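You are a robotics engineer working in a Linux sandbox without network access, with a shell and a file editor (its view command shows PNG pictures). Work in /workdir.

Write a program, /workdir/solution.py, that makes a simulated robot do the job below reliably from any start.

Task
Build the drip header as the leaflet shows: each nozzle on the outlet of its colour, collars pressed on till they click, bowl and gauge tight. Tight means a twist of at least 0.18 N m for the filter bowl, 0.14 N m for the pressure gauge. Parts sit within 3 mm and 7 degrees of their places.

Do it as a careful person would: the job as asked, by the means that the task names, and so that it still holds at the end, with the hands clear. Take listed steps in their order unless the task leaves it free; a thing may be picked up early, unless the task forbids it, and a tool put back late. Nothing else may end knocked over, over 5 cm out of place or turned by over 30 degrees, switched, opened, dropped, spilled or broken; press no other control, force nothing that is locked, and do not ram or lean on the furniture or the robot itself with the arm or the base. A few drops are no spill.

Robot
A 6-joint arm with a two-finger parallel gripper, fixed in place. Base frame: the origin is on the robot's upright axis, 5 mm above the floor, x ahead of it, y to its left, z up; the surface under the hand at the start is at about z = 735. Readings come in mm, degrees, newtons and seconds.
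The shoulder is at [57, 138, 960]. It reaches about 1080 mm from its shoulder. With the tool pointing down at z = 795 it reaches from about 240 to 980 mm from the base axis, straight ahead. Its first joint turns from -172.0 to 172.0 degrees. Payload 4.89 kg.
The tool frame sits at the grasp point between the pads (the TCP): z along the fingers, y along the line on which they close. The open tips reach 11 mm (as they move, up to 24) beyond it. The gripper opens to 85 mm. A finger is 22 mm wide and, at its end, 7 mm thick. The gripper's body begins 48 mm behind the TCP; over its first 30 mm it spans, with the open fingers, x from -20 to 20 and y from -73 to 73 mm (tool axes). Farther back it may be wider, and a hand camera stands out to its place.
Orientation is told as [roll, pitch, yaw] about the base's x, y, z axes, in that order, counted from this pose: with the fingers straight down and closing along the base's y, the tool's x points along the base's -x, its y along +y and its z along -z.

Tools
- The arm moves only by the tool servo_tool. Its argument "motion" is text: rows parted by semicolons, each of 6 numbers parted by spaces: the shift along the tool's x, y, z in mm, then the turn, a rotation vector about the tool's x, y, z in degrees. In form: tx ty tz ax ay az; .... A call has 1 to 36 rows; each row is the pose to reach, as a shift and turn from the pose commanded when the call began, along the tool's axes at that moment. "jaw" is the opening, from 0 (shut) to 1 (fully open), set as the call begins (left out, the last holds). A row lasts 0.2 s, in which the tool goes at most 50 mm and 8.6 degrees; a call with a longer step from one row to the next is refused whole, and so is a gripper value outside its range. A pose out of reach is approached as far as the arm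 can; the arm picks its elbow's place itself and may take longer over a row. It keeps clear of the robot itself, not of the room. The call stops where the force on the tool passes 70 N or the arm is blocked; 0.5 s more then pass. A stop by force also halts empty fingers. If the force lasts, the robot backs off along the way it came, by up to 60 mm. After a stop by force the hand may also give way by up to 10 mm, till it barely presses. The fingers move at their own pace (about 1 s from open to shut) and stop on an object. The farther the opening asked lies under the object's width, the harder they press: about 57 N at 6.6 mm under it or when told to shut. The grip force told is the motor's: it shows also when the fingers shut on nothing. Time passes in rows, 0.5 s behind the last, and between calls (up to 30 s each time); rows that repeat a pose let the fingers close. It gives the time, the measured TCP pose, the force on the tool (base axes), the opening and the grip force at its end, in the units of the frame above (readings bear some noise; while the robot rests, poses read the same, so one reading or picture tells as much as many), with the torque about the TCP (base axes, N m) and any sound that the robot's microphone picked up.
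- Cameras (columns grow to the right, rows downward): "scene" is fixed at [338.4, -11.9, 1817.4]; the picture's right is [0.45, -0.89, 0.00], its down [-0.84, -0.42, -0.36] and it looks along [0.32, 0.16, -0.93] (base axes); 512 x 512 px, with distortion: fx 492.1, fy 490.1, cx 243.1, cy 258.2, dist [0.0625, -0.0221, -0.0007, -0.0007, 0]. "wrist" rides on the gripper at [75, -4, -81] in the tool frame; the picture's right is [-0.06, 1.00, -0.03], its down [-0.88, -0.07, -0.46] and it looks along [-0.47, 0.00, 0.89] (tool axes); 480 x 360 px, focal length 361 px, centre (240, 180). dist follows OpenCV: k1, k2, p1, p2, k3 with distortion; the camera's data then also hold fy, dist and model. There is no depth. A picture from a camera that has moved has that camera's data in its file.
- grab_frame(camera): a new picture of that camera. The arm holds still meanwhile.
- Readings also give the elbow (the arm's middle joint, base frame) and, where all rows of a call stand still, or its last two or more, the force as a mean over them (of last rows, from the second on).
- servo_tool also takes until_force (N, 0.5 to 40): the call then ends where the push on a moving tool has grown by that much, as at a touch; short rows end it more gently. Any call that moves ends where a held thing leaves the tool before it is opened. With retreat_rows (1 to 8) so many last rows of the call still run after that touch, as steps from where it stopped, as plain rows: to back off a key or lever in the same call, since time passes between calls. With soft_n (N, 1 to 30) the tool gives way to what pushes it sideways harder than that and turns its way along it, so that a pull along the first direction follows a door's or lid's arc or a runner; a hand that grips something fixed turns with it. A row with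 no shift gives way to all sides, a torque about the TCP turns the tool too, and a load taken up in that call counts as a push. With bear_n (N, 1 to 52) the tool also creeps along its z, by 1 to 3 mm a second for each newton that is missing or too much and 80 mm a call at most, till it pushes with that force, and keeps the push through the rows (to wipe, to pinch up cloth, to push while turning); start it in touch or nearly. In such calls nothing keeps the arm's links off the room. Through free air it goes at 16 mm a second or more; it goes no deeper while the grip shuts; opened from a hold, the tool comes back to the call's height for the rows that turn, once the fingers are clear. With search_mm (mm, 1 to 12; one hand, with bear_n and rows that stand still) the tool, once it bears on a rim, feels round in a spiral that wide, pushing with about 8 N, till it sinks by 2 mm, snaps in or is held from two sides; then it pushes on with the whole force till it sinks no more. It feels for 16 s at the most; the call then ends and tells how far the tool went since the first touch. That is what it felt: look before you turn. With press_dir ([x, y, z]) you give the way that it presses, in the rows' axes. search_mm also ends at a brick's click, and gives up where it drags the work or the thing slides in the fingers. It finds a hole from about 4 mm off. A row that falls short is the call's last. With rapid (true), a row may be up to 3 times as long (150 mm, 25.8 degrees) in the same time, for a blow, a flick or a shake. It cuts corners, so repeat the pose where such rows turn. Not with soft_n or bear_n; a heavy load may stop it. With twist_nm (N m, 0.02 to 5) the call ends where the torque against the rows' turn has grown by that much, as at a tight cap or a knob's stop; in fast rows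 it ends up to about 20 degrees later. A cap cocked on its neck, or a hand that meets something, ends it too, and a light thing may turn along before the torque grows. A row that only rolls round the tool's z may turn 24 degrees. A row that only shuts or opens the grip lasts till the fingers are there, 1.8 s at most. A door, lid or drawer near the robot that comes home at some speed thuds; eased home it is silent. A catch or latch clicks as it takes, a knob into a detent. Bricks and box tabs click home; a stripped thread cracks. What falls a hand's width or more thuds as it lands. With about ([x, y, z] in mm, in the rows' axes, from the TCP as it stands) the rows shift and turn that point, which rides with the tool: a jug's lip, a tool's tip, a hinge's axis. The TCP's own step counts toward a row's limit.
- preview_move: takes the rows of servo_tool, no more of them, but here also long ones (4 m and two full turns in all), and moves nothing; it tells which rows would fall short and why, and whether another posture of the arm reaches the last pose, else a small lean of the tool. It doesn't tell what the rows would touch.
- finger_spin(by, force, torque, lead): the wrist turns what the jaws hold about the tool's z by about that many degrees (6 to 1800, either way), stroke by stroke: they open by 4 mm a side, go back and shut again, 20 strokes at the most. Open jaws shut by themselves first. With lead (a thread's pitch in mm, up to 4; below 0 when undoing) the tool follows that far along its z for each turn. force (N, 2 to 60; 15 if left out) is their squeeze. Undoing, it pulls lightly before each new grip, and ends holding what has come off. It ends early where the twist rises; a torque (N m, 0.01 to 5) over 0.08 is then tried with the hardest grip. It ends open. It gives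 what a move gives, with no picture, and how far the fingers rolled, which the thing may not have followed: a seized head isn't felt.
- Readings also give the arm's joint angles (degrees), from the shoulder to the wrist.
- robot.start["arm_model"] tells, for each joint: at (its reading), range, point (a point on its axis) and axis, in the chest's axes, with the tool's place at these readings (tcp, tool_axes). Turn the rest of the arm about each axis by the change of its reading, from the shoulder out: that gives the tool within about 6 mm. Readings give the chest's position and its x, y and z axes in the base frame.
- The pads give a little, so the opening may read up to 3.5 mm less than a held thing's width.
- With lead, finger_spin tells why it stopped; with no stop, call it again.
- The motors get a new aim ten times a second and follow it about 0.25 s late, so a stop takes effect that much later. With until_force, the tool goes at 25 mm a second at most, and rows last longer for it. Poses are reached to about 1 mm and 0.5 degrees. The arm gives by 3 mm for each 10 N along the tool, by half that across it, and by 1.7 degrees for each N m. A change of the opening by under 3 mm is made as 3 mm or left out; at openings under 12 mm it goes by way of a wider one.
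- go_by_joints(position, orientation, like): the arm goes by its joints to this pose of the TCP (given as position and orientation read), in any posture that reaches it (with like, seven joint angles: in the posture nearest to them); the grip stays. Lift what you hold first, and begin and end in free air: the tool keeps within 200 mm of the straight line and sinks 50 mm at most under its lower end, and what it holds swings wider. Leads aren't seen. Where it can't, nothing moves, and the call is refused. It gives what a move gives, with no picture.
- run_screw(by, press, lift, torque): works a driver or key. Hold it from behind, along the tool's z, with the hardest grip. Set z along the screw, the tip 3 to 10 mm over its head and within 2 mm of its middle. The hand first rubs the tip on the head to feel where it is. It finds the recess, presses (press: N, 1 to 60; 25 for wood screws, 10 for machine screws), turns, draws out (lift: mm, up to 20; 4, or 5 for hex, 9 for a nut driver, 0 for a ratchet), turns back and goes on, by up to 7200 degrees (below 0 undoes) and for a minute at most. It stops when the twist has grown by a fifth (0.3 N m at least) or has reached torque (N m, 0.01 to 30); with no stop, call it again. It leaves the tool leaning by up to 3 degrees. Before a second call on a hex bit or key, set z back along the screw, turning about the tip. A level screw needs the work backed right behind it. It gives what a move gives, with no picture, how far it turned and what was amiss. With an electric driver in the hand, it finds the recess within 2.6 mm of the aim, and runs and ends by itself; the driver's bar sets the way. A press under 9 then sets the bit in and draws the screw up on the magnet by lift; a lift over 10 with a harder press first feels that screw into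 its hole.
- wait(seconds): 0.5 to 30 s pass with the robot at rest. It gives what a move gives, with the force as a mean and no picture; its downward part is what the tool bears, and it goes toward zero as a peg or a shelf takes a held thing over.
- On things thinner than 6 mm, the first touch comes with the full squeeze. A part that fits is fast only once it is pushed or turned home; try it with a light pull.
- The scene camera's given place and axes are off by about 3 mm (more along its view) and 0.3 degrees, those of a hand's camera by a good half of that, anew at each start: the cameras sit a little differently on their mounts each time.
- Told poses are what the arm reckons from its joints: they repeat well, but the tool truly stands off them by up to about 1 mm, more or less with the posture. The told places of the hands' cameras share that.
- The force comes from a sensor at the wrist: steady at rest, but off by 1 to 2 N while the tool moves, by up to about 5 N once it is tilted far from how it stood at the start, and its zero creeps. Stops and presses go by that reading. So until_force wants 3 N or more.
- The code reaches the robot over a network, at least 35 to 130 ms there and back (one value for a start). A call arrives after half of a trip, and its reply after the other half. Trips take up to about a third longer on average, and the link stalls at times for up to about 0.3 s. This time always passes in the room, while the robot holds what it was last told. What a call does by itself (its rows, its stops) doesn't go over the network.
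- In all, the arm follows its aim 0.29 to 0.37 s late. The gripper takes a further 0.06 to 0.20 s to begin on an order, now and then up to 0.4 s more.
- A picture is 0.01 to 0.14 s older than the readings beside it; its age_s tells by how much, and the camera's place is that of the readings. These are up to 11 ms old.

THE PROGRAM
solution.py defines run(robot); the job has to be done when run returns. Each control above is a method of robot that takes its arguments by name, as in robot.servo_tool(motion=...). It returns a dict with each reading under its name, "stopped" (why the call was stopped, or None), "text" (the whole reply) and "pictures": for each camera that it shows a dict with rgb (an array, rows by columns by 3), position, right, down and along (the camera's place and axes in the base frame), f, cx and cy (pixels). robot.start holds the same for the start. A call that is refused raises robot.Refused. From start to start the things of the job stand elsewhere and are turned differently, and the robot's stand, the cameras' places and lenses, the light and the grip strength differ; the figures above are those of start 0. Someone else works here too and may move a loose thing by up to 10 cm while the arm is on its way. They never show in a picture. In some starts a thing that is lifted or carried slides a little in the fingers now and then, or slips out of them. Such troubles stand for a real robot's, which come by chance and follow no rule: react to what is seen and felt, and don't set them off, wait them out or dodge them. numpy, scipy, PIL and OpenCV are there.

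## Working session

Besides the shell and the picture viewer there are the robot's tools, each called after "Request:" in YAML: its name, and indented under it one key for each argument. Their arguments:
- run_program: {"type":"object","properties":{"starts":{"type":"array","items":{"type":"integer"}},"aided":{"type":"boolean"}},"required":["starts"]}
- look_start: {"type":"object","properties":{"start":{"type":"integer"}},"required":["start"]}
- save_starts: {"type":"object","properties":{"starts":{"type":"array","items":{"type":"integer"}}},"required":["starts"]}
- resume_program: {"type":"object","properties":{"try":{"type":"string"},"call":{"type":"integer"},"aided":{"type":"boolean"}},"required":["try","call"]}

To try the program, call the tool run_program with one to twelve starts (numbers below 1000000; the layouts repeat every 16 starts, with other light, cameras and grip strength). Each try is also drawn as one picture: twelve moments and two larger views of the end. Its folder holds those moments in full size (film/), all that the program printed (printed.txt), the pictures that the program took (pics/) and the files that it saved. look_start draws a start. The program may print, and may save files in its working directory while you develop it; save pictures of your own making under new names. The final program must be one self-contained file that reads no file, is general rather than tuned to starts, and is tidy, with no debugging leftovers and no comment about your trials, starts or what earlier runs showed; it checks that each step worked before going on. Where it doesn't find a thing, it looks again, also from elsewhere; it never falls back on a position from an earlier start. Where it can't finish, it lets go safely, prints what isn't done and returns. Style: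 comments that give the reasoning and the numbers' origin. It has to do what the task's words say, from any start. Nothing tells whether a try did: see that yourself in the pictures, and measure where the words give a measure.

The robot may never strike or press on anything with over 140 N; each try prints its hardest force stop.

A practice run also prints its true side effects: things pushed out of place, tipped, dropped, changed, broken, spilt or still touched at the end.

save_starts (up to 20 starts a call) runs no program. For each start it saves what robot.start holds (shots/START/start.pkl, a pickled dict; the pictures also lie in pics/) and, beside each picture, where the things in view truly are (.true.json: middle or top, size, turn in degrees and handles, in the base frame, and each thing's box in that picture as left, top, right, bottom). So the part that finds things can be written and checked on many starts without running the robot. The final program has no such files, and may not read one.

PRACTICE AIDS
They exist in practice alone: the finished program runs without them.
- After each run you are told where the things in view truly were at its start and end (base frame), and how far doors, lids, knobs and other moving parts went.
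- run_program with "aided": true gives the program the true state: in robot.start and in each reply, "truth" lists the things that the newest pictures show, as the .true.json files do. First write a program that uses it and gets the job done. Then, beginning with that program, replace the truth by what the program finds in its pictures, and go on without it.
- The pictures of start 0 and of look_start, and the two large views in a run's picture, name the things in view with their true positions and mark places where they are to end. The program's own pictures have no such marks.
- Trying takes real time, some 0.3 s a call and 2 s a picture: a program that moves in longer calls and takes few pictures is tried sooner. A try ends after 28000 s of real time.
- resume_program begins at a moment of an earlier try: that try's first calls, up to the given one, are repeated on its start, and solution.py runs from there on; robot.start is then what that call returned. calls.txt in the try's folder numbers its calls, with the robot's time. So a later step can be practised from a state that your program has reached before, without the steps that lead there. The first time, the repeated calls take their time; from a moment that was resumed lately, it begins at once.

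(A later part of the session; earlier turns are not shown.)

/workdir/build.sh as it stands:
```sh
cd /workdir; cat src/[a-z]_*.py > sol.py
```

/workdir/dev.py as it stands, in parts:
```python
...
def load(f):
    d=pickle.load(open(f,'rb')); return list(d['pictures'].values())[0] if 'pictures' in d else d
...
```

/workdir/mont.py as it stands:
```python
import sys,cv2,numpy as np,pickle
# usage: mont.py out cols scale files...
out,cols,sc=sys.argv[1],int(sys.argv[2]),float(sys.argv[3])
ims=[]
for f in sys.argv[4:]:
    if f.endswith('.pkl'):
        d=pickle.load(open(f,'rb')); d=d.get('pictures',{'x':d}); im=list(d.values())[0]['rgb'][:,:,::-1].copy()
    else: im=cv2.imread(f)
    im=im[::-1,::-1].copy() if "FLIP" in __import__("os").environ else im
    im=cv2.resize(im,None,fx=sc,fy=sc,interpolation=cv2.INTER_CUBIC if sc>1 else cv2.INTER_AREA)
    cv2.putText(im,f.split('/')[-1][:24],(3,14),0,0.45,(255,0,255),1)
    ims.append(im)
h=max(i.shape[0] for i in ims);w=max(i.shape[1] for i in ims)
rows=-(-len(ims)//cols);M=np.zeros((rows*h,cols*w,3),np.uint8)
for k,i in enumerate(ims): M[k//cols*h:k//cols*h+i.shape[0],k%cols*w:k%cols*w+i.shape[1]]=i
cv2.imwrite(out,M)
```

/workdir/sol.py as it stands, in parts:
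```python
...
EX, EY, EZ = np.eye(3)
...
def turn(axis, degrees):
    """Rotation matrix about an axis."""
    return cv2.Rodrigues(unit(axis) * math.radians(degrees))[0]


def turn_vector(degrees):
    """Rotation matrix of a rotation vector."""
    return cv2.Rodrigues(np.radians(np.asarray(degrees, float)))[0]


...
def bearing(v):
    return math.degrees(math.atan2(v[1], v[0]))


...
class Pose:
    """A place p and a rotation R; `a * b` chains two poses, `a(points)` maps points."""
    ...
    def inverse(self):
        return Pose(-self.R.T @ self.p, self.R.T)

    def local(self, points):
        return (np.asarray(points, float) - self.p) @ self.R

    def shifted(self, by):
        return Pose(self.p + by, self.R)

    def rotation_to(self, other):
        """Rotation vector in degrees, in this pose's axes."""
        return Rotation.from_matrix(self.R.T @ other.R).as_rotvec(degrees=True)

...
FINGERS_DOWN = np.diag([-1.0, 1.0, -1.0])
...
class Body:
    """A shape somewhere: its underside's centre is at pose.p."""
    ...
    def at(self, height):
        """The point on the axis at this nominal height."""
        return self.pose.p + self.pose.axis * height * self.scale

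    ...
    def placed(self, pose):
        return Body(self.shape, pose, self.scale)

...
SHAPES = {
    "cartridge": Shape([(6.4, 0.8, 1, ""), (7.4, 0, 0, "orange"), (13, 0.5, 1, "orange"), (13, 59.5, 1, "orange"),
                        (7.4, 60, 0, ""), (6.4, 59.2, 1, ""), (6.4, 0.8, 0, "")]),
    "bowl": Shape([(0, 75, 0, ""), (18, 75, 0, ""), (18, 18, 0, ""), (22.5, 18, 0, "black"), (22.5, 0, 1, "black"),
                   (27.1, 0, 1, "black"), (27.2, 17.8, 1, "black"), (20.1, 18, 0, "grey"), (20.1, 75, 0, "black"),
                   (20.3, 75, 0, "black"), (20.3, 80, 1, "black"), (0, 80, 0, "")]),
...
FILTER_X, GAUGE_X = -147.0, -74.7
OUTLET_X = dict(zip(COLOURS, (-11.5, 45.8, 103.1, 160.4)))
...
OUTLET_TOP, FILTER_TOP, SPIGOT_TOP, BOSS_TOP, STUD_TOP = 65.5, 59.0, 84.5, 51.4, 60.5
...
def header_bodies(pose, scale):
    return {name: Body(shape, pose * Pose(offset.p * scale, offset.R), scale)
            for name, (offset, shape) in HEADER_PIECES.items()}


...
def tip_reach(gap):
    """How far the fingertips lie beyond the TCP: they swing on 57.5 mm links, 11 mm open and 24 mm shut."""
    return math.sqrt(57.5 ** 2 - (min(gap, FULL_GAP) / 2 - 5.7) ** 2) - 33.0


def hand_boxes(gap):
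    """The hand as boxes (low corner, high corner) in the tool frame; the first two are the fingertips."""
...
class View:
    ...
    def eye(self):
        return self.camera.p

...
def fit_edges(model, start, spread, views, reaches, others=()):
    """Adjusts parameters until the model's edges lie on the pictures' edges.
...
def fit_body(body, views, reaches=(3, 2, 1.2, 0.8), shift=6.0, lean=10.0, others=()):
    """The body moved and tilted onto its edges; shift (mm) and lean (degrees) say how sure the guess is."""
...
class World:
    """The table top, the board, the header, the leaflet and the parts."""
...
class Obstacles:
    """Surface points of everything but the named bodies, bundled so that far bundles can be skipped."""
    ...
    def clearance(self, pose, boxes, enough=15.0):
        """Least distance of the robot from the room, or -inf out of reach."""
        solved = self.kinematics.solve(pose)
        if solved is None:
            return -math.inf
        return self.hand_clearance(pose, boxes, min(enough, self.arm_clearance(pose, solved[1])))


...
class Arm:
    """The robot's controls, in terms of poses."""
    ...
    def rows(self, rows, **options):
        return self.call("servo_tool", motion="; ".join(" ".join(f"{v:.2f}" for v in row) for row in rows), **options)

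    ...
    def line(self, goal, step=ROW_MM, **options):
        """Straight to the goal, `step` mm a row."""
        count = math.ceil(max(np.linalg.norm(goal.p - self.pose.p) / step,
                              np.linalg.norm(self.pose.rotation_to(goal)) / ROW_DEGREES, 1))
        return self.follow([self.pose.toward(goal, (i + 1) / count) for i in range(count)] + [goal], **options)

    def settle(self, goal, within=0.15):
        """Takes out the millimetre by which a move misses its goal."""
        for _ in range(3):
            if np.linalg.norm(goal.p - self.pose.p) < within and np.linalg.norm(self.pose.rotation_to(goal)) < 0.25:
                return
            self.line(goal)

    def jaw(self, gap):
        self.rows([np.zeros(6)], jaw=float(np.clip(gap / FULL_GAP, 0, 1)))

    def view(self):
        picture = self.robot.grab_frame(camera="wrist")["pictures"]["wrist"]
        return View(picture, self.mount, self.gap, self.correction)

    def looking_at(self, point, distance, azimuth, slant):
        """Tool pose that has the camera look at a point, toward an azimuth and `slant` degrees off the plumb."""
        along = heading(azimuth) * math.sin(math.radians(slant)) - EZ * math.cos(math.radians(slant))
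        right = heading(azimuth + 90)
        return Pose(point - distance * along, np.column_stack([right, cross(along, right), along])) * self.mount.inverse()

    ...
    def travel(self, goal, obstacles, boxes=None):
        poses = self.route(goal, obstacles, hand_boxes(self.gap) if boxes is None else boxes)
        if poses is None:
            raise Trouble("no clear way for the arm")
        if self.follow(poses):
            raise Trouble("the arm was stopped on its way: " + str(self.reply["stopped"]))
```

```bash
cd /workdir && cat > t_pos.py <<'E'
def run(robot):
    np.set_printoptions(precision=2,suppress=True,linewidth=170)
    a=Arm(robot)
    G=Pose([600,150,950],FINGERS_DOWN)
    a.line(G); p0=a.pose; print('after line',a.pose.p-G.p,a.pose.rotation_to(G), a.reply['joint angles'])
    cmd=np.zeros(3)
    def mv(d,n=2,tag=''):
        nonlocal cmd
        cmd=cmd+d
        a.rows([[*d,0,0,0]]*n); print(tag,'cmd',cmd,'meas',p0.local(a.pose.p),p0.rotation_to(a.pose),a.reply['joint angles'])
    mv(np.zeros(3),5,'still')
    for k in range(3):
        e=np.eye(3)[k]
        for i in range(5): mv(.3*e)
        for i in range(5): mv(-.3*e)
    for d in (20,-20,-20,20):
        for k in range(3): mv(d*np.eye(3)[k],tag='big')
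    mv(np.zeros(3),10,'still')
E
sh build.sh; cat sol.py t_pos.py > solution.py
```

```text
(no output)
```

Request:
run_program:
  starts: [10]

```text
start 10: the program ran to its end; ended at 56 s after 45 calls; force stops 0; side effects: none; picture: runs/011_start10/film.png
truly, at the start (base frame, mm): filter cartridge middle [835.0, -4.0, 776.0], turned -62.0 degrees; mesh strainer middle [495.0, 412.0, 761.0], turned 123.0 degrees; red drip nozzle middle [470.0, 335.0, 770.0], turned -92.0 degrees; mesh strainer middle [435.0, 382.0, 761.0], turned 44.0 degrees; yellow drip nozzle middle [692.0, -188.0, 761.0], turned 147.0 degrees; mesh strainer middle [581.0, 456.0, 746.0], turned -43.0 degrees; blue drip nozzle middle [898.0, -76.0, 770.0], turned 13.0 degrees; mesh strainer middle [501.0, 508.0, 761.0], turned 169.0 degrees; green drip nozzle middle [831.0, -152.0, 770.0], turned 145.0 degrees; filter bowl middle [483.0, 459.0, 785.0], turned 66.0 degrees; pressure gauge middle [317.0, 440.0, 752.0], turned -161.0 degrees; locking collar middle [714.0, 181.0, 759.0], turned 154.0 degrees; locking collar middle [949.0, -220.0, 750.0], turned 120.0 degrees; locking collar middle [928.0, 0.0, 759.0], turned -171.0 degrees; locking collar middle [1002.0, -38.0, 755.0], turned 93.0 degrees
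truly, at the end (base frame, mm): filter cartridge middle [835.0, -4.0, 776.0], turned -62.0 degrees; mesh strainer middle [495.0, 412.0, 761.0], turned 123.0 degrees; red drip nozzle middle [470.0, 335.0, 770.0], turned -92.0 degrees; mesh strainer middle [435.0, 382.0, 761.0], turned 44.0 degrees; mesh strainer middle [581.0, 456.0, 746.0], turned -43.0 degrees; blue drip nozzle middle [898.0, -76.0, 770.0], turned 13.0 degrees; mesh strainer middle [501.0, 508.0, 761.0], turned 169.0 degrees; filter bowl middle [483.0, 459.0, 785.0], turned 66.0 degrees; pressure gauge middle [317.0, 440.0, 752.0], turned -161.0 degrees; locking collar middle [714.0, 181.0, 759.0], turned 154.0 degrees; locking collar middle [928.0, 0.0, 759.0], turned -171.0 degrees; locking collar middle [1002.0, -38.0, 755.0], turned 93.0 degrees; drip header pipe middle [647.0, 127.0, 788.0], turned -49.0 degrees; drip header board middle [686.0, 156.0, 743.0], turned -49.0 degrees; drip header leaflet middle [939.0, 314.0, 871.0], turned -45.0 degrees
  0.] meas [-0.  -0.3 -0.1] [-0.1 -0.  -0. ] [1.7, 13.0, 0.0, 104.6, 117.7, 89.9, 1.6]
 cmd [-0.  -0.   0.3] meas [-0.  -0.3 -0.1] [-0.1 -0.  -0. ] [1.7, 13.0, 0.0, 104.6, 117.7, 89.9, 1.6]
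 cmd [-0.  -0.   0.6] meas [-0.  -0.2 -0.1] [-0.1 -0.  -0. ] [1.7, 13.0, 0.0, 104.6, 117.7, 89.9, 1.6]
 cmd [-0.  -0.   0.9] meas [-0.1 -0.4  0.9] [-0.1 -0.  -0. ] [1.7, 13.1, 0.0, 104.7, 117.9, 89.9, 1.6]
 cmd [-0.  -0.   1.2] meas [-0.1 -0.4  0.8] [-0.1 -0.  -0. ] [1.7, 13.1, 0.0, 104.7, 117.9, 89.9, 1.6]
 cmd [-0.  -0.   1.5] meas [-0.1 -0.4  0.8] [-0.1 -0.  -0. ] [1.7, 13.1, 0.0, 104.7, 117.9, 89.9, 1.6]
 cmd [-0.  -0.   1.2] meas [-0.1 -0.3  0.8] [-0.1 -0.  -0. ] [1.7, 13.1, 0.0, 104.7, 117.9, 89.9, 1.6]
 cmd [-0.  -0.   0.9] meas [-0.1 -0.4  0.8] [-0.1 -0.  -0. ] [1.7, 13.1, 0.0, 104.7, 117.9, 89.9, 1.6]
 cmd [-0.  -0.   0.6] meas [-0.1 -0.4  0.8] [-0.1 -0.  -0. ] [1.7, 13.1, 0.0, 104.7, 117.9, 89.9, 1.6]
 cmd [-0.  -0.   0.3] meas [-0.  -0.3 -0.3] [-0.1 -0.  -0. ] [1.7, 13.0, 0.0, 104.6, 117.7, 89.9, 1.6]
 cmd [-0. -0. -0.] meas [-0.1 -0.3 -0.3] [-0.1 -0.  -0. ] [1.7, 13.0, 0.0, 104.6, 117.7, 89.9, 1.6]
big cmd [20. -0. -0.] meas [19.6   0.1  -0.03] [-0.1 -0.  -0. ] [1.8, 10.6, 0.0, 107.7, 118.4, 89.9, 1.7]
big cmd [20. 20. -0.] meas [19.5  19.3  -0.23] [0. 0. 0.] [3.9, 11.4, 0.0, 106.7, 118.2, 90.0, 3.9]
big cmd [20. 20. 20.] meas [19.74 19.4  20.07] [-0.1 -0.  -0. ] [3.9, 12.8, 0.0, 108.4, 121.2, 89.9, 3.8]
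big cmd [ 0. 20. 20.] meas [-0.36 19.1  20.2 ] [-0.1  0.1  0. ] [3.7, 15.2, 0.0, 105.2, 120.4, 89.9, 3.7]
big cmd [ 0.  0. 20.] meas [-0.46 -0.4  20.3 ] [-0.1  0.  -0.1] [1.6, 14.5, 0.0, 106.2, 120.7, 89.9, 1.6]
big cmd [0. 0. 0.] meas [-0.5 -0.5 -0.3] [-0.1 -0.  -0. ] [1.7, 13.1, 0.0, 104.5, 117.7, 89.9, 1.6]
big cmd [-20.   0.   0.] meas [-20.4   -0.3    0.64] [-0.1  0.1  0. ] [1.6, 15.6, 0.0, 101.4, 117.0, 89.9, 1.6]
big cmd [-20. -20.   0.] meas [-20.1  -20.4    0.04] [-0.1 -0.  -0. ] [-0.5, 14.8, 0.0, 102.3, 117.2, 89.9, -0.5]
big cmd [-20. -20. -20.] meas [-20.34 -20.3  -20.46] [-0.1 -0.  -0. ] [-0.4, 13.6, 0.0, 100.5, 114.3, 89.9, -0.5]
big cmd [  0. -20. -20.] meas [ -0.74 -20.5  -20.3 ] [-0.1 -0.  -0. ] [-0.5, 11.2, 0.0, 103.6, 114.9, 89.9, -0.5]
big cmd [  0.   0. -20.] meas [ -0.24  -0.1  -20.4 ] [0. 0. 0.] [1.7, 11.8, 0.0, 102.9, 114.7, 90.0, 1.7]
big cmd [0. 0. 0.] meas [-0.1 -0.3 -0.3] [-0.1 -0.  -0. ] [1.7, 13.0, 0.0, 104.6, 117.7, 89.9, 1.6]
still cmd [0. 0. 0.] meas [-0.  -0.2 -0.4] [-0.1 -0.  -0. ] [1.7, 13.0, 0.0, 104.6, 117.7, 89.9, 1.6]
```

```bash
cd /workdir && head -24 runs/011_start10/printed.txt
```

```text
after line [-0.9  0.4  0.1] [0.  0.1 0. ] [1.7, 13.0, 0.0, 104.6, 117.8, 90.0, 1.7]
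still cmd [0. 0. 0.] meas [-0.1 -0.5  0. ] [-0.1 -0.  -0. ] [1.7, 13.0, 0.0, 104.7, 117.7, 89.9, 1.6]
 cmd [0.3 0.  0. ] meas [-0.1 -0.5  0. ] [-0.1 -0.  -0. ] [1.7, 13.0, 0.0, 104.7, 117.7, 89.9, 1.6]
 cmd [0.6 0.  0. ] meas [ 0.  -0.5  0. ] [-0.1 -0.  -0. ] [1.7, 13.0, 0.0, 104.7, 117.7, 89.9, 1.6]
 cmd [0.9 0.  0. ] meas [ 0.  -0.5  0. ] [-0.1 -0.  -0. ] [1.7, 13.0, 0.0, 104.7, 117.7, 89.9, 1.6]
 cmd [1.2 0.  0. ] meas [ 1.2 -0.1  0.1] [-0.1 -0.  -0. ] [1.7, 12.9, 0.0, 104.8, 117.8, 89.9, 1.6]
 cmd [1.5 0.  0. ] meas [ 1.1 -0.2  0.1] [-0.1 -0.  -0. ] [1.7, 12.9, 0.0, 104.8, 117.8, 89.9, 1.6]
 cmd [1.2 0.  0. ] meas [ 1.1 -0.2 -0. ] [-0.1 -0.  -0. ] [1.7, 12.9, 0.0, 104.8, 117.8, 89.9, 1.6]
 cmd [0.9 0.  0. ] meas [-0.1 -0.3  0. ] [-0.1 -0.  -0. ] [1.7, 13.0, 0.0, 104.6, 117.7, 89.9, 1.6]
 cmd [0.6 0.  0. ] meas [-0.1 -0.3  0. ] [-0.1 -0.  -0. ] [1.7, 13.0, 0.0, 104.6, 117.7, 89.9, 1.6]
 cmd [0.3 0.  0. ] meas [-0.1 -0.3  0. ] [-0.1 -0.  -0. ] [1.7, 13.0, 0.0, 104.6, 117.7, 89.9, 1.6]
 cmd [-0.  0.  0.] meas [-0.1 -0.3  0. ] [-0.1 -0.  -0. ] [1.7, 13.0, 0.0, 104.6, 117.7, 89.9, 1.6]
 cmd [-0.   0.3  0. ] meas [-0.1 -0.3  0. ] [-0.1 -0.  -0. ] [1.7, 13.0, 0.0, 104.6, 117.7, 89.9, 1.6]
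 cmd [-0.   0.6  0. ] meas [-0.1 -0.3  0. ] [-0.1 -0.  -0. ] [1.7, 13.0, 0.0, 104.6, 117.7, 89.9, 1.6]
 cmd [-0.   0.9  0. ] meas [-0.1  0.8  0.1] [-0.1 -0.  -0. ] [1.8, 13.1, 0.0, 104.6, 117.7, 89.9, 1.7]
 cmd [-0.   1.2  0. ] meas [-0.1  0.7  0.1] [-0.1 -0.  -0. ] [1.8, 13.1, 0.0, 104.6, 117.7, 89.9, 1.7]
 cmd [-0.   1.5  0. ] meas [-0.1  0.7  0.1] [-0.1 -0.  -0. ] [1.8, 13.1, 0.0, 104.6, 117.7, 89.9, 1.7]
 cmd [-0.   1.2  0. ] meas [-0.1  0.7  0.1] [-0.1 -0.  -0. ] [1.8, 13.1, 0.0, 104.6, 117.7, 89.9, 1.7]
 cmd [-0.   0.9  0. ] meas [-0.1  0.7  0.1] [-0.1 -0.  -0. ] [1.8, 13.1, 0.0, 104.6, 117.7, 89.9, 1.7]
 cmd [-0.   0.6  0. ] meas [-0.1  0.7  0.1] [-0.1 -0.  -0. ] [1.8, 13.1, 0.0, 104.6, 117.7, 89.9, 1.7]
 cmd [-0.   0.3  0. ] meas [-0.  -0.3 -0.1] [-0.1 -0.  -0. ] [1.7, 13.0, 0.0, 104.6, 117.7, 89.9, 1.6]
 cmd [-0. -0.  0.] meas [-0.  -0.3 -0.1] [-0.1 -0.  -0. ] [1.7, 13.0, 0.0, 104.6, 117.7, 89.9, 1.6]
 cmd [-0.  -0.   0.3] meas [-0.  -0.3 -0.1] [-0.1 -0.  -0. ] [1.7, 13.0, 0.0, 104.6, 117.7, 89.9, 1.6]
 cmd [-0.  -0.   0.6] meas [-0.  -0.2 -0.1] [-0.1 -0.  -0. ] [1.7, 13.0, 0.0, 104.6, 117.7, 89.9, 1.6]
```

```bash
cd /workdir && cat > t_pos.py <<'E'
def run(robot):
    import pickle
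    np.set_printoptions(precision=2,suppress=True,linewidth=170)
    a=Arm(robot)
    G=Pose([600,150,950],FINGERS_DOWN)
    a.line(G); p0=a.pose; log=[]
    cmd=np.zeros(3)
    def mv(d,n=2,tag=''):
        nonlocal cmd
        cmd=cmd+d
        a.rows([[*d,0,0,0]]*n); log.append([*cmd,*p0.local(a.pose.p),*a.joints])
    mv(np.zeros(3),5,'still')
    for k in range(3):
        e=np.eye(3)[k]
        for i in range(30): mv(.2*e)
        for i in range(30): mv(-.2*e)
    pickle.dump(np.array(log),open('log.pkl','wb'))
E
sh build.sh; cat sol.py t_pos.py > solution.py
```

```text
(no output)
```

Request:
run_program:
  starts: [10]
  aided: true

```text
start 10: the program ran to its end; ended at 214 s after 182 calls; force stops 0; side effects: none; picture: runs/012_start10/film.png
truly, at the start (base frame, mm): filter cartridge middle [835.0, -4.0, 776.0], turned -62.0 degrees; mesh strainer middle [495.0, 412.0, 761.0], turned 123.0 degrees; red drip nozzle middle [470.0, 335.0, 770.0], turned -92.0 degrees; mesh strainer middle [435.0, 382.0, 761.0], turned 44.0 degrees; yellow drip nozzle middle [692.0, -188.0, 761.0], turned 147.0 degrees; mesh strainer middle [581.0, 456.0, 746.0], turned -43.0 degrees; blue drip nozzle middle [898.0, -76.0, 770.0], turned 13.0 degrees; mesh strainer middle [501.0, 508.0, 761.0], turned 169.0 degrees; green drip nozzle middle [831.0, -152.0, 770.0], turned 145.0 degrees; filter bowl middle [483.0, 459.0, 785.0], turned 66.0 degrees; pressure gauge middle [317.0, 440.0, 752.0], turned -161.0 degrees; locking collar middle [714.0, 181.0, 759.0], turned 154.0 degrees; locking collar middle [949.0, -220.0, 750.0], turned 120.0 degrees; locking collar middle [928.0, 0.0, 759.0], turned -171.0 degrees; locking collar middle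 [1002.0, -38.0, 755.0], turned 93.0 degrees
truly, at the end (base frame, mm): filter cartridge middle [835.0, -4.0, 776.0], turned -62.0 degrees; mesh strainer middle [495.0, 412.0, 761.0], turned 123.0 degrees; red drip nozzle middle [470.0, 335.0, 770.0], turned -92.0 degrees; mesh strainer middle [435.0, 382.0, 761.0], turned 44.0 degrees; mesh strainer middle [581.0, 456.0, 746.0], turned -43.0 degrees; blue drip nozzle middle [898.0, -76.0, 770.0], turned 13.0 degrees; mesh strainer middle [501.0, 508.0, 761.0], turned 169.0 degrees; filter bowl middle [483.0, 459.0, 785.0], turned 66.0 degrees; pressure gauge middle [317.0, 440.0, 752.0], turned -161.0 degrees; locking collar middle [714.0, 181.0, 759.0], turned 154.0 degrees; locking collar middle [928.0, 0.0, 759.0], turned -171.0 degrees; locking collar middle [1002.0, -38.0, 755.0], turned 93.0 degrees; drip header pipe middle [647.0, 127.0, 788.0], turned -49.0 degrees; drip header board middle [686.0, 156.0, 743.0], turned -49.0 degrees; drip header leaflet middle [939.0, 314.0, 871.0], turned -45.0 degrees
```

```bash
cd /workdir && python3 -c "
import pickle,numpy as np
np.set_printoptions(precision=2,suppress=True,linewidth=170)
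L=pickle.load(open('runs/012_start10/log.pkl','rb'))
last=None
for r in L:
    if last is None or np.abs(r[3:6]-last).max()>0.25: print(r[:3],r[3:6],r[6:]); last=r[3:6]
"
```

```text
[0. 0. 0.] [ 0.3 -0.5 -0.1] [  1.7  13.  104.6 117.7  89.9   1.6]
[0.8 0.  0. ] [ 1.3 -0.4 -0. ] [  1.7  12.9 104.7 117.7  89.9   1.6]
[1.8 0.  0. ] [ 2.1 -0.3  0.1] [  1.7  12.8 104.9 117.7  89.9   1.6]
[2.8 0.  0. ] [ 3.2  -0.1  -0.01] [  1.7  12.7 105.  117.8  89.9   1.7]
[3.8 0.  0. ] [4.2  0.   0.19] [  1.7  12.6 105.2 117.8  89.9   1.7]
[4.8 0.  0. ] [ 5.1  -0.8   0.19] [  1.6  12.4 105.4 117.9  89.9   1.6]
[5.8 0.  0. ] [ 6.   -0.8   0.19] [  1.7  12.3 105.5 117.9  89.9   1.6]
[5.2 0.  0. ] [ 5.   -0.9   0.29] [  1.6  12.4 105.3 117.9  89.9   1.6]
[4.2 0.  0. ] [ 4.2  -0.7   0.29] [  1.6  12.6 105.2 117.8  89.9   1.6]
[3.2 0.  0. ] [ 3.1  -0.9   0.29] [  1.6  12.7 105.  117.8  89.9   1.6]
[2.2 0.  0. ] [1.9 0.  0.4] [  1.7  12.8 104.8 117.7  89.9   1.7]
[1.2 0.  0. ] [ 1.  0. -0.] [  1.7  13.  104.7 117.7  89.9   1.7]
[0.2 0.  0. ] [ 0.1 -0.4  0.1] [  1.7  13.1 104.5 117.7  89.9   1.6]
[-0.  1.  0.] [-0.2  0.9  0.1] [  1.8  13.1 104.5 117.7  89.9   1.7]
[-0.  2.  0.] [-0.2  1.8  0. ] [  1.9  13.2 104.4 117.6  89.9   1.9]
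[-0.  3.  0.] [-0.2  2.7  0.3] [  2.   13.2 104.3 117.6  89.9   2. ]
[-0.  4.  0.] [ 0.4  3.6 -0. ] [  2.1  13.2 104.4 117.6  89.9   2.1]
[-0.   4.8  0. ] [ 0.4  4.9 -0.1] [  2.2  13.2 104.3 117.6  89.9   2.2]
[-0.   5.8  0. ] [0.1 5.6 0.1] [  2.3  13.3 104.3 117.6  89.9   2.3]
[-0.   5.4  0. ] [0.3 4.7 0.1] [  2.2  13.2 104.3 117.6  89.9   2.2]
[-0.   4.4  0. ] [0.3 3.6 0.1] [  2.1  13.2 104.4 117.6  89.9   2.1]
[-0.   3.4  0. ] [0.6 2.7 0.1] [  2.   13.1 104.5 117.6  89.9   2. ]
[-0.   2.4  0. ] [ 0.6  1.8 -0.2] [  1.9  13.1 104.5 117.7  89.9   1.9]
[-0.   1.4  0. ] [-0.2  0.6  0. ] [  1.8  13.1 104.4 117.6  89.9   1.7]
[-0.   0.4  0. ] [-0.2 -0.3 -0.2] [  1.7  13.1 104.5 117.6  89.9   1.6]
[-0.  -0.   0.4] [-0.2 -0.3  0.8] [  1.7  13.2 104.6 117.8  89.9   1.6]
[-0.  -0.   1.4] [-0.1 -0.3  1.8] [  1.7  13.2 104.6 117.9  89.9   1.6]
[-0.  -0.   2.2] [-0.09 -0.3   3.  ] [  1.7  13.3 104.7 118.1  89.9   1.6]
[-0.  -0.   3.2] [-0.29 -0.3   3.8 ] [  1.7  13.4 104.8 118.2  89.9   1.6]
[-0.  -0.   4.2] [ 0.01 -0.1   4.7 ] [  1.7  13.4 104.9 118.4  89.9   1.6]
[-0.  -0.   5.2] [-0.19 -0.2   5.8 ] [  1.7  13.5 104.9 118.5  89.9   1.6]
[-0.  -0.   4.8] [-0.49 -0.2   4.6 ] [  1.7  13.4 104.9 118.4  89.9   1.6]
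[-0.  -0.   3.8] [-0.39 -0.1   3.6 ] [  1.7  13.4 104.8 118.2  89.9   1.6]
[-0.  -0.   2.6] [-0.2 -0.1  2.7] [  1.7  13.3 104.7 118.1  89.9   1.6]
[-0.  -0.   1.6] [-0.3 -0.1  1.7] [  1.7  13.2 104.6 117.9  89.9   1.6]
[-0.  -0.   0.6] [-0.3  0.1  0.6] [  1.7  13.2 104.5 117.7  89.9   1.6]
```

```bash
cd /workdir
cat > t_mech.py <<'E'
def say(a,tag,h=None):
    r=a.reply
    extra=[l[:90] for l in r['text'].split('\n') if not l.startswith(('time','position','orientation','force:','torque:','finger_gap','gripper_force','joint','elbow','chest','mean force','stopped'))]
    b=(W.header.local((a.pose*h).p)/W.scale).round(1) if h is not None else W.header.local(a.pose.p).round(1)
    print(tag,r['time'],b,'yaw',round(bearing(a.pose.R[:,1])-bearing(W.header.R[:,1]),1),'F',r['force'],'T',r['torque'][2],'gap',r['finger_gap'],r['gripper_force'],(r['stopped'] or '')[:60],extra or '')
def run(robot):
    global W
    np.set_printoptions(precision=2,suppress=True,linewidth=170)
    a=Arm(robot); truth={}
    print(a.kinematics.limits.tolist())
    for t in robot.start['truth']: truth[t['name'],tuple(t['centre'])]=t
    H=HH; s=SS; yaw=bearing(H.R[:,0])
    V=[]
    for x,az,el in [(75,90,28),(75,0,28),(20,180,28),(-100,180,28),(-100,90,5),(-60,90,50),(-110,0,28)]:
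        a.travel(a.looking_at(H([x,0,40]),280,yaw+az,el),None); V.append(a.view())
    def model(x):
        corr=Pose(x[5:8],turn_vector(x[8:11]))
        return list(header_bodies(Pose(H.p+x[:3],turn(EZ,x[3])@H.R),x[4]).values()),[v.told*corr for v in V]
    x=fit_edges(model,[0,0,0,0,s,0,0,0,0,0,0],[10,10,10,2,.05,2,2,2,.2,.2,.2],V,(4,3,2,1.2,.8,.8))
    H=Pose(H.p+x[:3],turn(EZ,x[3])@H.R); s=x[4]; a.correction=Pose(x[5:8],turn_vector(x[8:11]))
    W=World(H,s); W.board=np.array([[-415,-48],[422,145.]]); W.leaflet=H*Pose([58,245,-8],turn(EZ,4))
    def kind(n):
        if 'nozzle' in n: return n.split()[0]+' nozzle'
        k=n.split()[-1]; return k if k in SHAPES else None
    parts={}
    for t in truth.values():
        k=kind(t['name'])
        if k:
            b=Body(SHAPES[k],Pose(np.array(t['centre'])-EZ*SHAPES[k].middle*s),s); W.loose.append(b)
            if not t['tilt']: parts.setdefault(k,[]).append(b)
    def down(az): return turn(EZ,az)@FINGERS_DOWN
    def refit():
        vs=[]
        for x,az,el in [(75,90,28),(20,180,28)]:
            a.travel(a.looking_at(W.header([x,0,40]),280,yaw+az,el),Obstacles(W,a.kinematics)); vs.append(a.view())
        H=W.header
        def m(x): return list(header_bodies(Pose(H.p+x[:3],turn(EZ,x[3])@H.R),s).values()),[v.camera for v in vs]
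        x=fit_edges(m,np.zeros(4),[5,5,1,3],vs,(5,3,2,1.2,.8),list(W.fitted.values())); print('header moved',x)
        W.header=Pose(H.p+x[:3],turn(EZ,x[3])@H.R); W.pieces=header_bodies(W.header,s)
    def fetch(k,tipz,width,under,x,seat,place_az,off=(0,0)):
        H=W.header
        b=parts[k].pop(0); O=Obstacles(W,a.kinematics); vs=[]
        for az in (-40,40):
            a.travel(a.looking_at(b.centre,220,bearing(b.centre)+az,28),O); vs.append(a.view())
        W.loose=[u for u in W.loose if u is not b]; b0=b; b=fit_body(b,vs,lean=.01); print('=====',k,b.centre-b0.centre)
        O=Obstacles(W,a.kinematics); g=width*s; op=2*b.shape.radius*s+10
        p=b.at(tipz)+EZ*tip_reach(g)
        az=max(range(-90,91,15),key=lambda az:O.clearance(Pose(p,down(az)),hand_boxes(op))-abs(az)*.01)
        G=Pose(p,down(az))
        a.travel(G.shifted(EZ*70),O); a.jaw(op); a.line(G,20)
        a.jaw(g-under); say(a,'shut')
        held=a.pose.inverse()*b.pose; held.p[1]=0
        a.line(G.shifted(EZ*130),25)
        T=Pose(H(np.array([x+off[0],off[1],seat])*s),np.eye(3)); R=down(bearing(H.R[:,0])+place_az)
        hov=Pose(T.p+EZ*12-R@held.p,R)
        a.travel(hov.shifted(EZ*70),Obstacles(W,a.kinematics)); a.line(hov,20); v=a.view()
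        hb=fit_body(b.placed(a.pose*held),[v],shift=1.0,lean=1.5); h2=a.pose.inverse()*hb.pose; print('held',held.p,h2.p,h2.axis)
        def m2(x): return list(header_bodies(H.shifted(x),s).values()),[v.camera]
        d=fit_edges(m2,np.zeros(3),[1,1,1],[v],(2,1.2,.8),[hb,*W.fitted.values()]); print('hdr',d)
        hov=Pose(T.p+d+EZ*4-R@h2.p,R); a.line(hov); say(a,'hover',h2)
        return b,h2,hov
    def fitted(k,x,z): W.fitted[k,x]=Body(SHAPES[k],Pose(W.header(np.array([x,0,z])*s)),s)
    def screw(h,width,stroke,tight,first):
        for i in range(14):
            n=math.ceil(stroke/15)
            a.rows([[0,0,0,0,0,stroke*(j+1)/n] for j in range(n)],bear_n=10,twist_nm=0.09); say(a,'run',h)
            if a.reply['stopped']: break
            a.jaw(width*s+8); a.rows([[0,0,0,0,0,-stroke*(j+1)/n] for j in range(n)]+[[0,0,0,0,0,-stroke]]); a.jaw(width*s-4); 
        a.view(); a.jaw(0)
        a.rows([np.zeros(6)]*6,bear_n=30); say(a,'press',h)
        for i in range(4):
            a.rows([[0,0,0,0,0,2*(j+1)] for j in range(20)],bear_n=30,twist_nm=tight); say(a,'tight',h)
            if a.reply['stopped']: break
        a.rows([np.zeros(6)]*3); say(a,'still',h)
        a.rows([[0,0,-8,0,0,0]]*2); say(a,'ease',h)
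        a.jaw(width*s+10); say(a,'open',h); a.line(a.pose.shifted(EZ*90))
    b,h,hov=fetch('cartridge',38,26,3,FILTER_X,SPIGOT_TOP,0)
    a.line(hov.shifted(-EZ*36),5,until_force=5); say(a,'in',h)
    a.jaw(45); a.line(a.pose.shifted(EZ*90)); a.jaw(85)
    b,h,hov=fetch('bowl',55,40.3,4,FILTER_X,FILTER_TOP+60,80)
    a.line(hov.shifted(-EZ*90),6,until_force=5); say(a,'in',h)
    screw(h,40.3,160,0.25,0); fitted('bowl',FILTER_X,48); a.jaw(85); refit()
    b,h,hov=fetch('gauge',15,42,4,GAUGE_X,STUD_TOP,45)
    a.line(hov.shifted(-EZ*25),4,until_force=5); say(a,'in',h); a.view()
    screw(h,42,90,0.2,0); fitted('gauge',GAUGE_X,52); a.jaw(85); refit()
    for c,off in (('red',(0,0)),('blue',(1.2,0)),('green',(0,2))):
        b,h,hov=fetch('strainer',22,16.5,3,OUTLET_X[c],OUTLET_TOP,180,off)
        a.line(hov.shifted(-EZ*40),4,until_force=5); say(a,'in',h); a.view()
        if W.header.local((a.pose*h).p)[2]/s>60:
            a.rows([np.zeros(6)]*4,bear_n=8,search_mm=3); say(a,'search',h)
            a.line(a.pose.shifted(-EZ*40),4,until_force=5); say(a,'in',h); a.view()
        a.jaw(30); a.line(a.pose.shifted(EZ*70)); a.view(); fitted('strainer',OUTLET_X[c],44); a.jaw(85)
    for c,off in (('red',(0,0)),('blue',(1.2,0))):
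        b,h,hov=fetch(c+' nozzle',18,17.8,3,OUTLET_X[c],75,180,off)
        a.line(hov.shifted(-EZ*25),4,until_force=5); say(a,'in',h); a.view()
        a.jaw(35); a.line(a.pose.shifted(EZ*70)); a.view(); fitted(c+' nozzle',OUTLET_X[c],65.5); a.jaw(85)
    for c,off in (('red',(0,0)),('blue',(1.2,0))):
        b,h,hov=fetch('collar',10,33,4,OUTLET_X[c],115,180,off)
        a.line(hov.shifted(-EZ*75),5,until_force=5); say(a,'in',h); a.view(); a.jaw(0)
        for f in (15,30,45,52):
            a.rows([np.zeros(6)]*6,bear_n=f); say(a,'bear%d'%f,h)
        a.view(); a.rows([[0,0,-15,0,0,0]]*2); say(a,'ease',h)
        a.jaw(45); a.line(a.pose.shifted(EZ*70)); a.view(); fitted('collar',OUTLET_X[c],55); a.jaw(85)
    refit()
HH=Pose([647.0, 128.0, 748.0],turn(EZ,-49));SS=0.96
E
sh build.sh; cat sol.py t_mech.py > solution.py
```

```text
(no output)
```

Request:
run_program:
  starts: [10]
  aided: true

```text
start 10: the program crashed; ended at 503 s after 274 calls; force stops 0; side effects: none; picture: runs/013_start10/film.png
truly, at the start (base frame, mm): filter cartridge middle [835.0, -4.0, 776.0], turned -62.0 degrees; mesh strainer middle [495.0, 412.0, 761.0], turned 123.0 degrees; red drip nozzle middle [470.0, 335.0, 770.0], turned -92.0 degrees; mesh strainer middle [435.0, 382.0, 761.0], turned 44.0 degrees; yellow drip nozzle middle [692.0, -188.0, 761.0], turned 147.0 degrees; mesh strainer middle [581.0, 456.0, 746.0], turned -43.0 degrees; blue drip nozzle middle [898.0, -76.0, 770.0], turned 13.0 degrees; mesh strainer middle [501.0, 508.0, 761.0], turned 169.0 degrees; green drip nozzle middle [831.0, -152.0, 770.0], turned 145.0 degrees; filter bowl middle [483.0, 459.0, 785.0], turned 66.0 degrees; pressure gauge middle [317.0, 440.0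, 752.0], turned -161.0 degrees; locking collar middle [714.0, 181.0, 759.0], turned 154.0 degrees; locking collar middle [949.0, -220.0, 750.0], turned 120.0 degrees; locking collar middle [928.0, 0.0, 759.0], turned -171.0 degrees; locking collar middle [1002.0, -38.0, 755.0], turned 93.0 degrees
truly, at the end (base frame, mm): filter cartridge middle [556.0, 233.0, 834.0], turned -110.0 degrees; red drip nozzle middle [640.0, 134.0, 834.0], turned 40.0 degrees; mesh strainer middle [581.0, 456.0, 746.0], turned -43.0 degrees; blue drip nozzle middle [711.0, 52.0, 834.0], turned 143.0 degrees; mesh strainer middle [747.0, 10.0, 804.0], turned -59.0 degrees; green drip nozzle middle [831.0, -152.0, 770.0], turned 145.0 degrees; filter bowl middle [556.0, 233.0, 832.0], turned -80.0 degrees; pressure gauge middle [601.0, 181.0, 812.0], turned -148.0 degrees; locking collar middle [640.0, 134.0, 815.0], turned -65.0 degrees; locking collar middle [949.0, -220.0, 750.0], turned 120.0 degrees; locking collar middle [928.0, 0.0, 759.0], turned -171.0 degrees; locking collar middle [1003.0, -38.0, 755.0], turned 93.0 degrees
 17.2 stopped in row 2: the force on the tool changed by as much a 
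===== red nozzle [-0.31  0.18  0.33]
shut 396.3 [-271.7    4.1   41.2] yaw 48.7 F [-0.2, 0.9, 0.0] T 0.01 gap 17.2 17.0  
held [ 0.38  0.   41.75] [ 0.18  0.26 41.36] [ 0.  0. -1.]
hdr [ 0.67 -1.97 -0.3 ]
hover 406.1 [-9.4 -1.2 79. ] yaw -179.8 F [-0.8, 0.1, -0.1] T -0.01 gap 17.2 17.4  
in 407.9 [-9.8 -1.3 66.1] yaw -179.8 F [-0.2, 0.7, 0.7] T 0.0 gap 17.2 16.6 stopped in row 6: the force on the tool changed by as much a 
===== blue nozzle [0.16 0.44 1.02]
shut 429.6 [320.   56.6  42.3] yaw 49.2 F [-1.0, 0.1, -0.2] T 0.0 gap 16.9 17.9  
held [ 0.42  0.   42.17] [ 0.13  0.02 41.74] [ 0.  0. -1.]
hdr [-0.72 -1.36 -1.71]
hover 439.7 [104.8  -0.9  77.5] yaw -180.2 F [0.0, 0.2, -0.2] T -0.01 gap 16.9 17.8  
in 441.4 [104.8  -1.4  66.4] yaw -180.2 F [-0.2, 0.3, 0.5] T 0.0 gap 16.9 18.4 stopped in row 5: the force on the tool changed by as much a 
===== collar [-0.51  0.45  0.52]
shut 463.4 [ 4.7 86.1 32.6] yaw 48.7 F [-0.6, 0.6, -0.1] T -0.01 gap 32.5 22.2  
held [ 0.11  0.   32.95] [ 0.25  0.39 31.73] [ 0.03  0.   -1.  ]
hdr [ 0.55 -2.    0.02]
hover 473.3 [ -9.6  -0.9 119.2] yaw -180.0 F [-0.7, 0.3, -0.3] T 0.0 gap 32.5 22.2  
in 476.4 [-9.6 -1.4 65.1] yaw -180.0 F [-0.3, 0.2, -0.6] T -0.01 gap 32.5 22.5 stopped in row 13: the force on the tool changed by as much  
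bear15 479.5 [-9.1 -0.8 58.8] yaw -180.0 F [-2.2, -0.4, 14.1] T -0.01 gap 32.5 37.4  ['heard: snap']
bear30 481.4 [-8.9 -0.8 58.8] yaw -180.0 F [-6.4, 0.0, 30.7] T -0.02 gap 32.5 37.7  
bear45 483.4 [-8.4 -0.5 53. ] yaw -180.1 F [-7.1, -0.5, 38.9] T -0.06 gap 32.5 38.3  
bear52 485.4 [-7.4 -0.5 39.4] yaw -180.1 F [-7.2, -3.3, 43.4] T -0.03 gap 31.7 34.0  
ease 486.7 [-7.5 -0.6 39.4] yaw -180.1 F [1.6, -2.7, 8.7] T -0.04 gap 31.7 33.6  
===== collar [-0.06  1.33  1.4 ]
Traceback (most recent call last):
  File "solution.py", line 885, in run
    b,h,hov=fetch('collar',10,33,4,OUTLET_X[c],115,180,off)
            ~~~~~^^^^^^^^^^^^^^^^^^^^^^^^^^^^^^^^^^^^^^^^^^
  File "solution.py", line 837, in fetch
    a.travel(G.shifted(EZ*70),O); a.jaw(op); a.line(G,20)
    ~~~~~~~~^^^^^^^^^^^^^^^^^^^^
  File "solution.py", line 785, in travel
    raise Trouble("no clear way for the arm")
<run_path>.Trouble: no clear way for the arm
```

```bash
cd /workdir && head -62 runs/013_start10/printed.txt; ls runs/013_start10/pics/*.png | tr '\n' ' ' | sed 's#runs/013_start10/pics/##g'
```

```text
[[-170.0, 170.0], [-95.0, 112.0], [2.0, 164.0], [-66.0, 273.0], [-170.0, 170.0], [-175.0, 175.0]]
===== cartridge [0.03 1.44 0.74]
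shut 38.4 [222.   56.   61.5] yaw 48.7 F [-0.4, 0.6, 0.1] T 0.0 gap 24.7 17.6  
held [-0.03  0.   61.19] [ 0.74  0.1  60.46] [ 0.  0. -1.]
hdr [-0.34  0.56  0.26]
hover 46.4 [-148.1    0.2   88.5] yaw 0.1 F [-0.5, -0.5, -0.2] T -0.01 gap 24.7 17.2  
in 48.7 [-147.2    0.7   60.7] yaw 0.1 F [-0.3, 0.7, 1.2] T 0.01 gap 24.7 17.3 stopped in row 8: the force on the tool changed by as much a 
===== bowl [-0.63  0.66 -1.35]
shut 66.7 [-358.1   95.3   73.8] yaw 48.8 F [-0.9, 0.4, -0.2] T 0.0 gap 38.5 17.9  
held [ 0.23  0.   76.16] [-0.59 -0.37 74.46] [ 0.03  0.01 -1.  ]
hdr [-0.01  0.3   0.18]
hover 74.1 [-147.3    0.9  122.3] yaw 80.2 F [0.4, 0.2, -0.8] T 0.0 gap 38.5 17.5  
in 77.9 [-146.8    0.1   53.5] yaw 79.7 F [-0.3, 0.2, 1.3] T 0.01 gap 38.0 17.4 stopped in row 13: the force on the tool changed by as much  
run 80.8 [-147.6   -0.5   52.2] yaw -79.9 F [-2.4, -0.4, 7.3] T 0.03 gap 38.0 17.5  
run 90.8 [-147.4   -0.8   47.6] yaw -80.0 F [-2.3, 0.2, 9.9] T 0.02 gap 38.5 18.4  
run 100.5 [-147.6   -0.3   42.2] yaw -80.0 F [0.5, 0.9, 9.0] T 0.01 gap 37.7 17.7  
run 110.6 [-147.5   -0.6   36.4] yaw -79.9 F [-1.1, -0.7, 9.0] T 0.02 gap 38.0 17.9  
run 119.7 [-147.7   -0.1   31.7] yaw -79.9 F [1.4, 2.1, 9.4] T 0.01 gap 38.5 18.0  
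run 128.3 [-146.7   -0.4   26.2] yaw -8.0 F [0.0, 0.1, -0.2] T -0.12 gap 37.7 18.7 stopped in row 8: the torque grew by the amount asked; the c 
press 131.6 [-146.6   -0.2   26.1] yaw -7.1 F [-6.4, -1.2, 28.9] T -0.11 gap 37.7 37.6  
tight 135.1 [-146.6   -0.1   26.1] yaw -20.0 F [-2.8, 0.5, 0.1] T -0.07 gap 37.7 37.5 stopped in row 9: the torque grew by the amount asked; the c 
still 136.4 [-146.6   -0.1   26.1] yaw -19.9 F [-3.3, 0.7, 0.9] T -0.06 gap 37.7 37.8  
ease 137.6 [-147.    -0.2   30.5] yaw -19.9 F [0.3, -1.1, -8.4] T -0.04 gap 37.7 37.4  
open 139.3 [-146.9    0.1   30.9] yaw -19.9 F [-0.4, -0.1, -0.3] T -0.01 gap 48.9 0.1  
header moved [-0.57  1.47 -0.34 -0.06]
===== gauge [-1.15  1.02  0.8 ]
shut 166.3 [-452.2  -43.9   28.7] yaw 33.8 F [-0.8, 0.3, 0.0] T 0.0 gap 39.5 17.8  
held [-0.24  0.   37.29] [-1.07  0.47 36.89] [ 0.04 -0.02 -1.  ]
hdr [-0.81 -0.2   0.87]
hover 174.4 [-75.4  -0.4  66.1] yaw 45.3 F [-0.7, -0.1, -0.2] T -0.01 gap 39.5 18.1  
in 176.0 [-74.8   0.1  57.2] yaw 45.3 F [0.0, 0.6, 0.4] T 0.01 gap 39.5 18.1 stopped in row 5: the force on the tool changed by as much a 
run 178.1 [-73.7  -0.4  56.7] yaw -44.8 F [1.1, 2.5, 11.2] T 0.02 gap 39.5 18.0  
run 185.3 [-74.1   0.   51.3] yaw -44.9 F [1.3, 5.3, 10.7] T 0.02 gap 39.5 18.1  
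run 192.8 [-73.9  -0.3  46.2] yaw -44.7 F [1.1, 2.7, 8.1] T 0.02 gap 39.5 17.4  
run 200.3 [-74.   -0.2  41.7] yaw -44.9 F [0.9, 2.9, 8.4] T 0.01 gap 39.5 17.4  
run 207.3 [-73.8  -0.4  37.4] yaw -44.9 F [1.2, 2.5, 10.6] T 0.0 gap 39.3 17.3  
run 214.6 [-73.7  -0.4  32.2] yaw -44.9 F [0.9, 3.1, 7.8] T 0.01 gap 39.3 17.0  
run 221.7 [-73.9  -0.2  27.5] yaw -44.8 F [1.0, 2.5, 7.9] T 0.02 gap 39.3 17.5  
run 229.2 [-73.5  -1.   23.2] yaw -43.3 F [0.6, 0.4, -0.2] T -0.02 gap 39.3 16.6 stopped in row 6: the torque grew by the amount asked; the c 
press 232.4 [-73.6  -0.9  23.1] yaw -43.2 F [-8.1, -0.8, 30.8] T 0.03 gap 39.3 38.0  
tight 233.5 [-73.3  -1.1  23.2] yaw -43.7 F [0.1, 0.7, 0.3] T -0.02 gap 39.3 37.6 stopped in row 2: the torque grew by the amount asked; the c 
still 234.8 [-73.3  -1.   23.2] yaw -43.6 F [-0.2, 0.0, 0.0] T 0.01 gap 39.3 37.1  
ease 236.0 [-73.6  -0.7  27.2] yaw -43.7 F [-0.6, 0.4, -10.7] T -0.01 gap 39.3 37.8  
open 237.9 [-73.7  -0.5  27.6] yaw -43.7 F [-0.6, 1.0, 0.0] T 0.0 gap 50.7 0.1  
header moved [-0.43 -0.89  0.55  0.01]
===== strainer [-0.1   0.9   0.71]
shut 265.5 [-313.6   73.5   45.5] yaw 48.8 F [-0.9, -0.3, -0.2] T 0.0 gap 15.6 17.7  
held [-0.12  0.   46.06] [-0.33  0.08 45.21] [ 0.   -0.01 -1.  ]
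hdr [ 0.3  -0.3   0.07]
hover 275.4 [-11.6   0.2  69.4] yaw -180.1 F [-0.7, 0.2, -0.6] T -0.02 gap 15.6 17.6  
in 277.7 [-11.3   0.   44.4] yaw -180.0 F [-0.7, 0.2, 0.9] T -0.01 gap 15.6 17.9 stopped in row 8: the force on the tool changed by as much a 
===== strainer [-0.97  0.23  0.78]
shut 300.4 [-330.6    7.6   44.9] yaw 48.9 F [-0.1, 0.0, 0.1] T 0.0 gap 16.1 16.6  
held [-0.45  0.   45.39] [-0.64  0.26 44.54] [ 0.01  0.   -1.  ]
hdr [-0.03 -0.57  0.32]
hover 310.2 [104.4  -0.4  70.3] yaw -179.8 F [-0.3, 0.3, -0.6] T 0.0 gap 16.1 16.6  
in 311.6 [104.5  -0.1  64.4] yaw -179.8 F [-0.7, 0.5, -1.1] T -0.01 gap 16.1 16.9 stopped in row 4: the force on the tool changed by as much a 
search 330.9 [105.3  -2.3  45. ] yaw -180.3 F [4.0, -1.1, 6.9] T 0.01 gap 16.1 19.5  ['the tool went since the first touch: [-1.3, -2.3, 0.0]']
in 332.1 [105.3  -2.3  45. ] yaw -180.0 F [2.3, 0.2, 0.1] T -0.01 gap 16.1 19.3 stopped in row 3: the force on the tool changed by as much a 
===== strainer [-0.71  0.17  1.02]
shut 354.3 [-381.9  140.6   45. ] yaw 49.1 F [-0.7, 0.0, -0.2] T 0.0 gap 15.6 17.8  
held [ 0.35  0.   45.24] [ 0.2   0.31 44.62] [-0.  0. -1.]
000_scene.png 000_wrist.png 002_wrist.png 005_wrist.png 009_wrist.png 011_wrist.png 014_wrist.png 016_wrist.png 019_wrist.png 021_wrist.png 024_wrist.png 034_wrist.png 043_wrist.png 045_wrist.png 055_wrist.png 088_wrist.png 100_wrist.png 103_wrist.png 105_wrist.png 107_wrist.png 117_wrist.png 120_wrist.png 155_wrist.png 166_wrist.png 168_wrist.png 170_wrist.png 172_wrist.png 181_wrist.png 185_wrist.png 188_wrist.png 192_wrist.png 195_wrist.png 204_wrist.png 207_wrist.png 211_wrist.png 214_wrist.png 218_wrist.png 220_wrist.png 229_wrist.png 232_wrist.png 236_wrist.png 239_wrist.png 243_wrist.png 245_wrist.png 254_wrist.png 257_wrist.png 260_wrist.png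 265_wrist.png 267_wrist.png 275_wrist.png 279_wrist.png 282_wrist.png 286_wrist.png 288_wrist.png 297_wrist.png 300_wrist.png 306_wrist.png 311_wrist.png 315_wrist.png 317_wrist.png 
```

```bash
cd /workdir && sed -n 63,68p runs/013_start10/printed.txt; cd runs/013_start10/pics; FLIP=1 python3 /workdir/mont.py /workdir/v/a.png 4 0.8 117_wrist.png 166_wrist.png 181_wrist.png 185_wrist.png 207_wrist.png 254_wrist.png 257_wrist.png 260_wrist.png 297_wrist.png 300_wrist.png 306_wrist.png 311_wrist.png
```

```text
hdr [-0.19 -0.07  0.26]
hover 364.1 [160.    1.8  70. ] yaw -180.0 F [-0.1, 0.5, -0.6] T 0.0 gap 15.6 18.0  
in 365.4 [160.1   1.7  66.9] yaw -180.0 F [-0.6, 0.1, 0.1] T -0.01 gap 15.6 17.7 stopped in row 4: the force on the tool changed by as much a 
search 372.6 [162.5  -2.   45. ] yaw -179.5 F [-1.1, 0.5, 1.5] T 0.01 gap 15.6 17.8 stopped in row 4: it sank and bears again, or is held from t ['the tool went since the first touch: [-1.4, -3.9, -20.9]']
in 373.7 [162.4  -2.1  45. ] yaw -179.5 F [-0.9, 0.1, 1.0] T -0.01 gap 15.6 17.2 stopped in row 2: the force on the tool changed by as much a 
===== red nozzle [-0.31  0.18  0.33]
```

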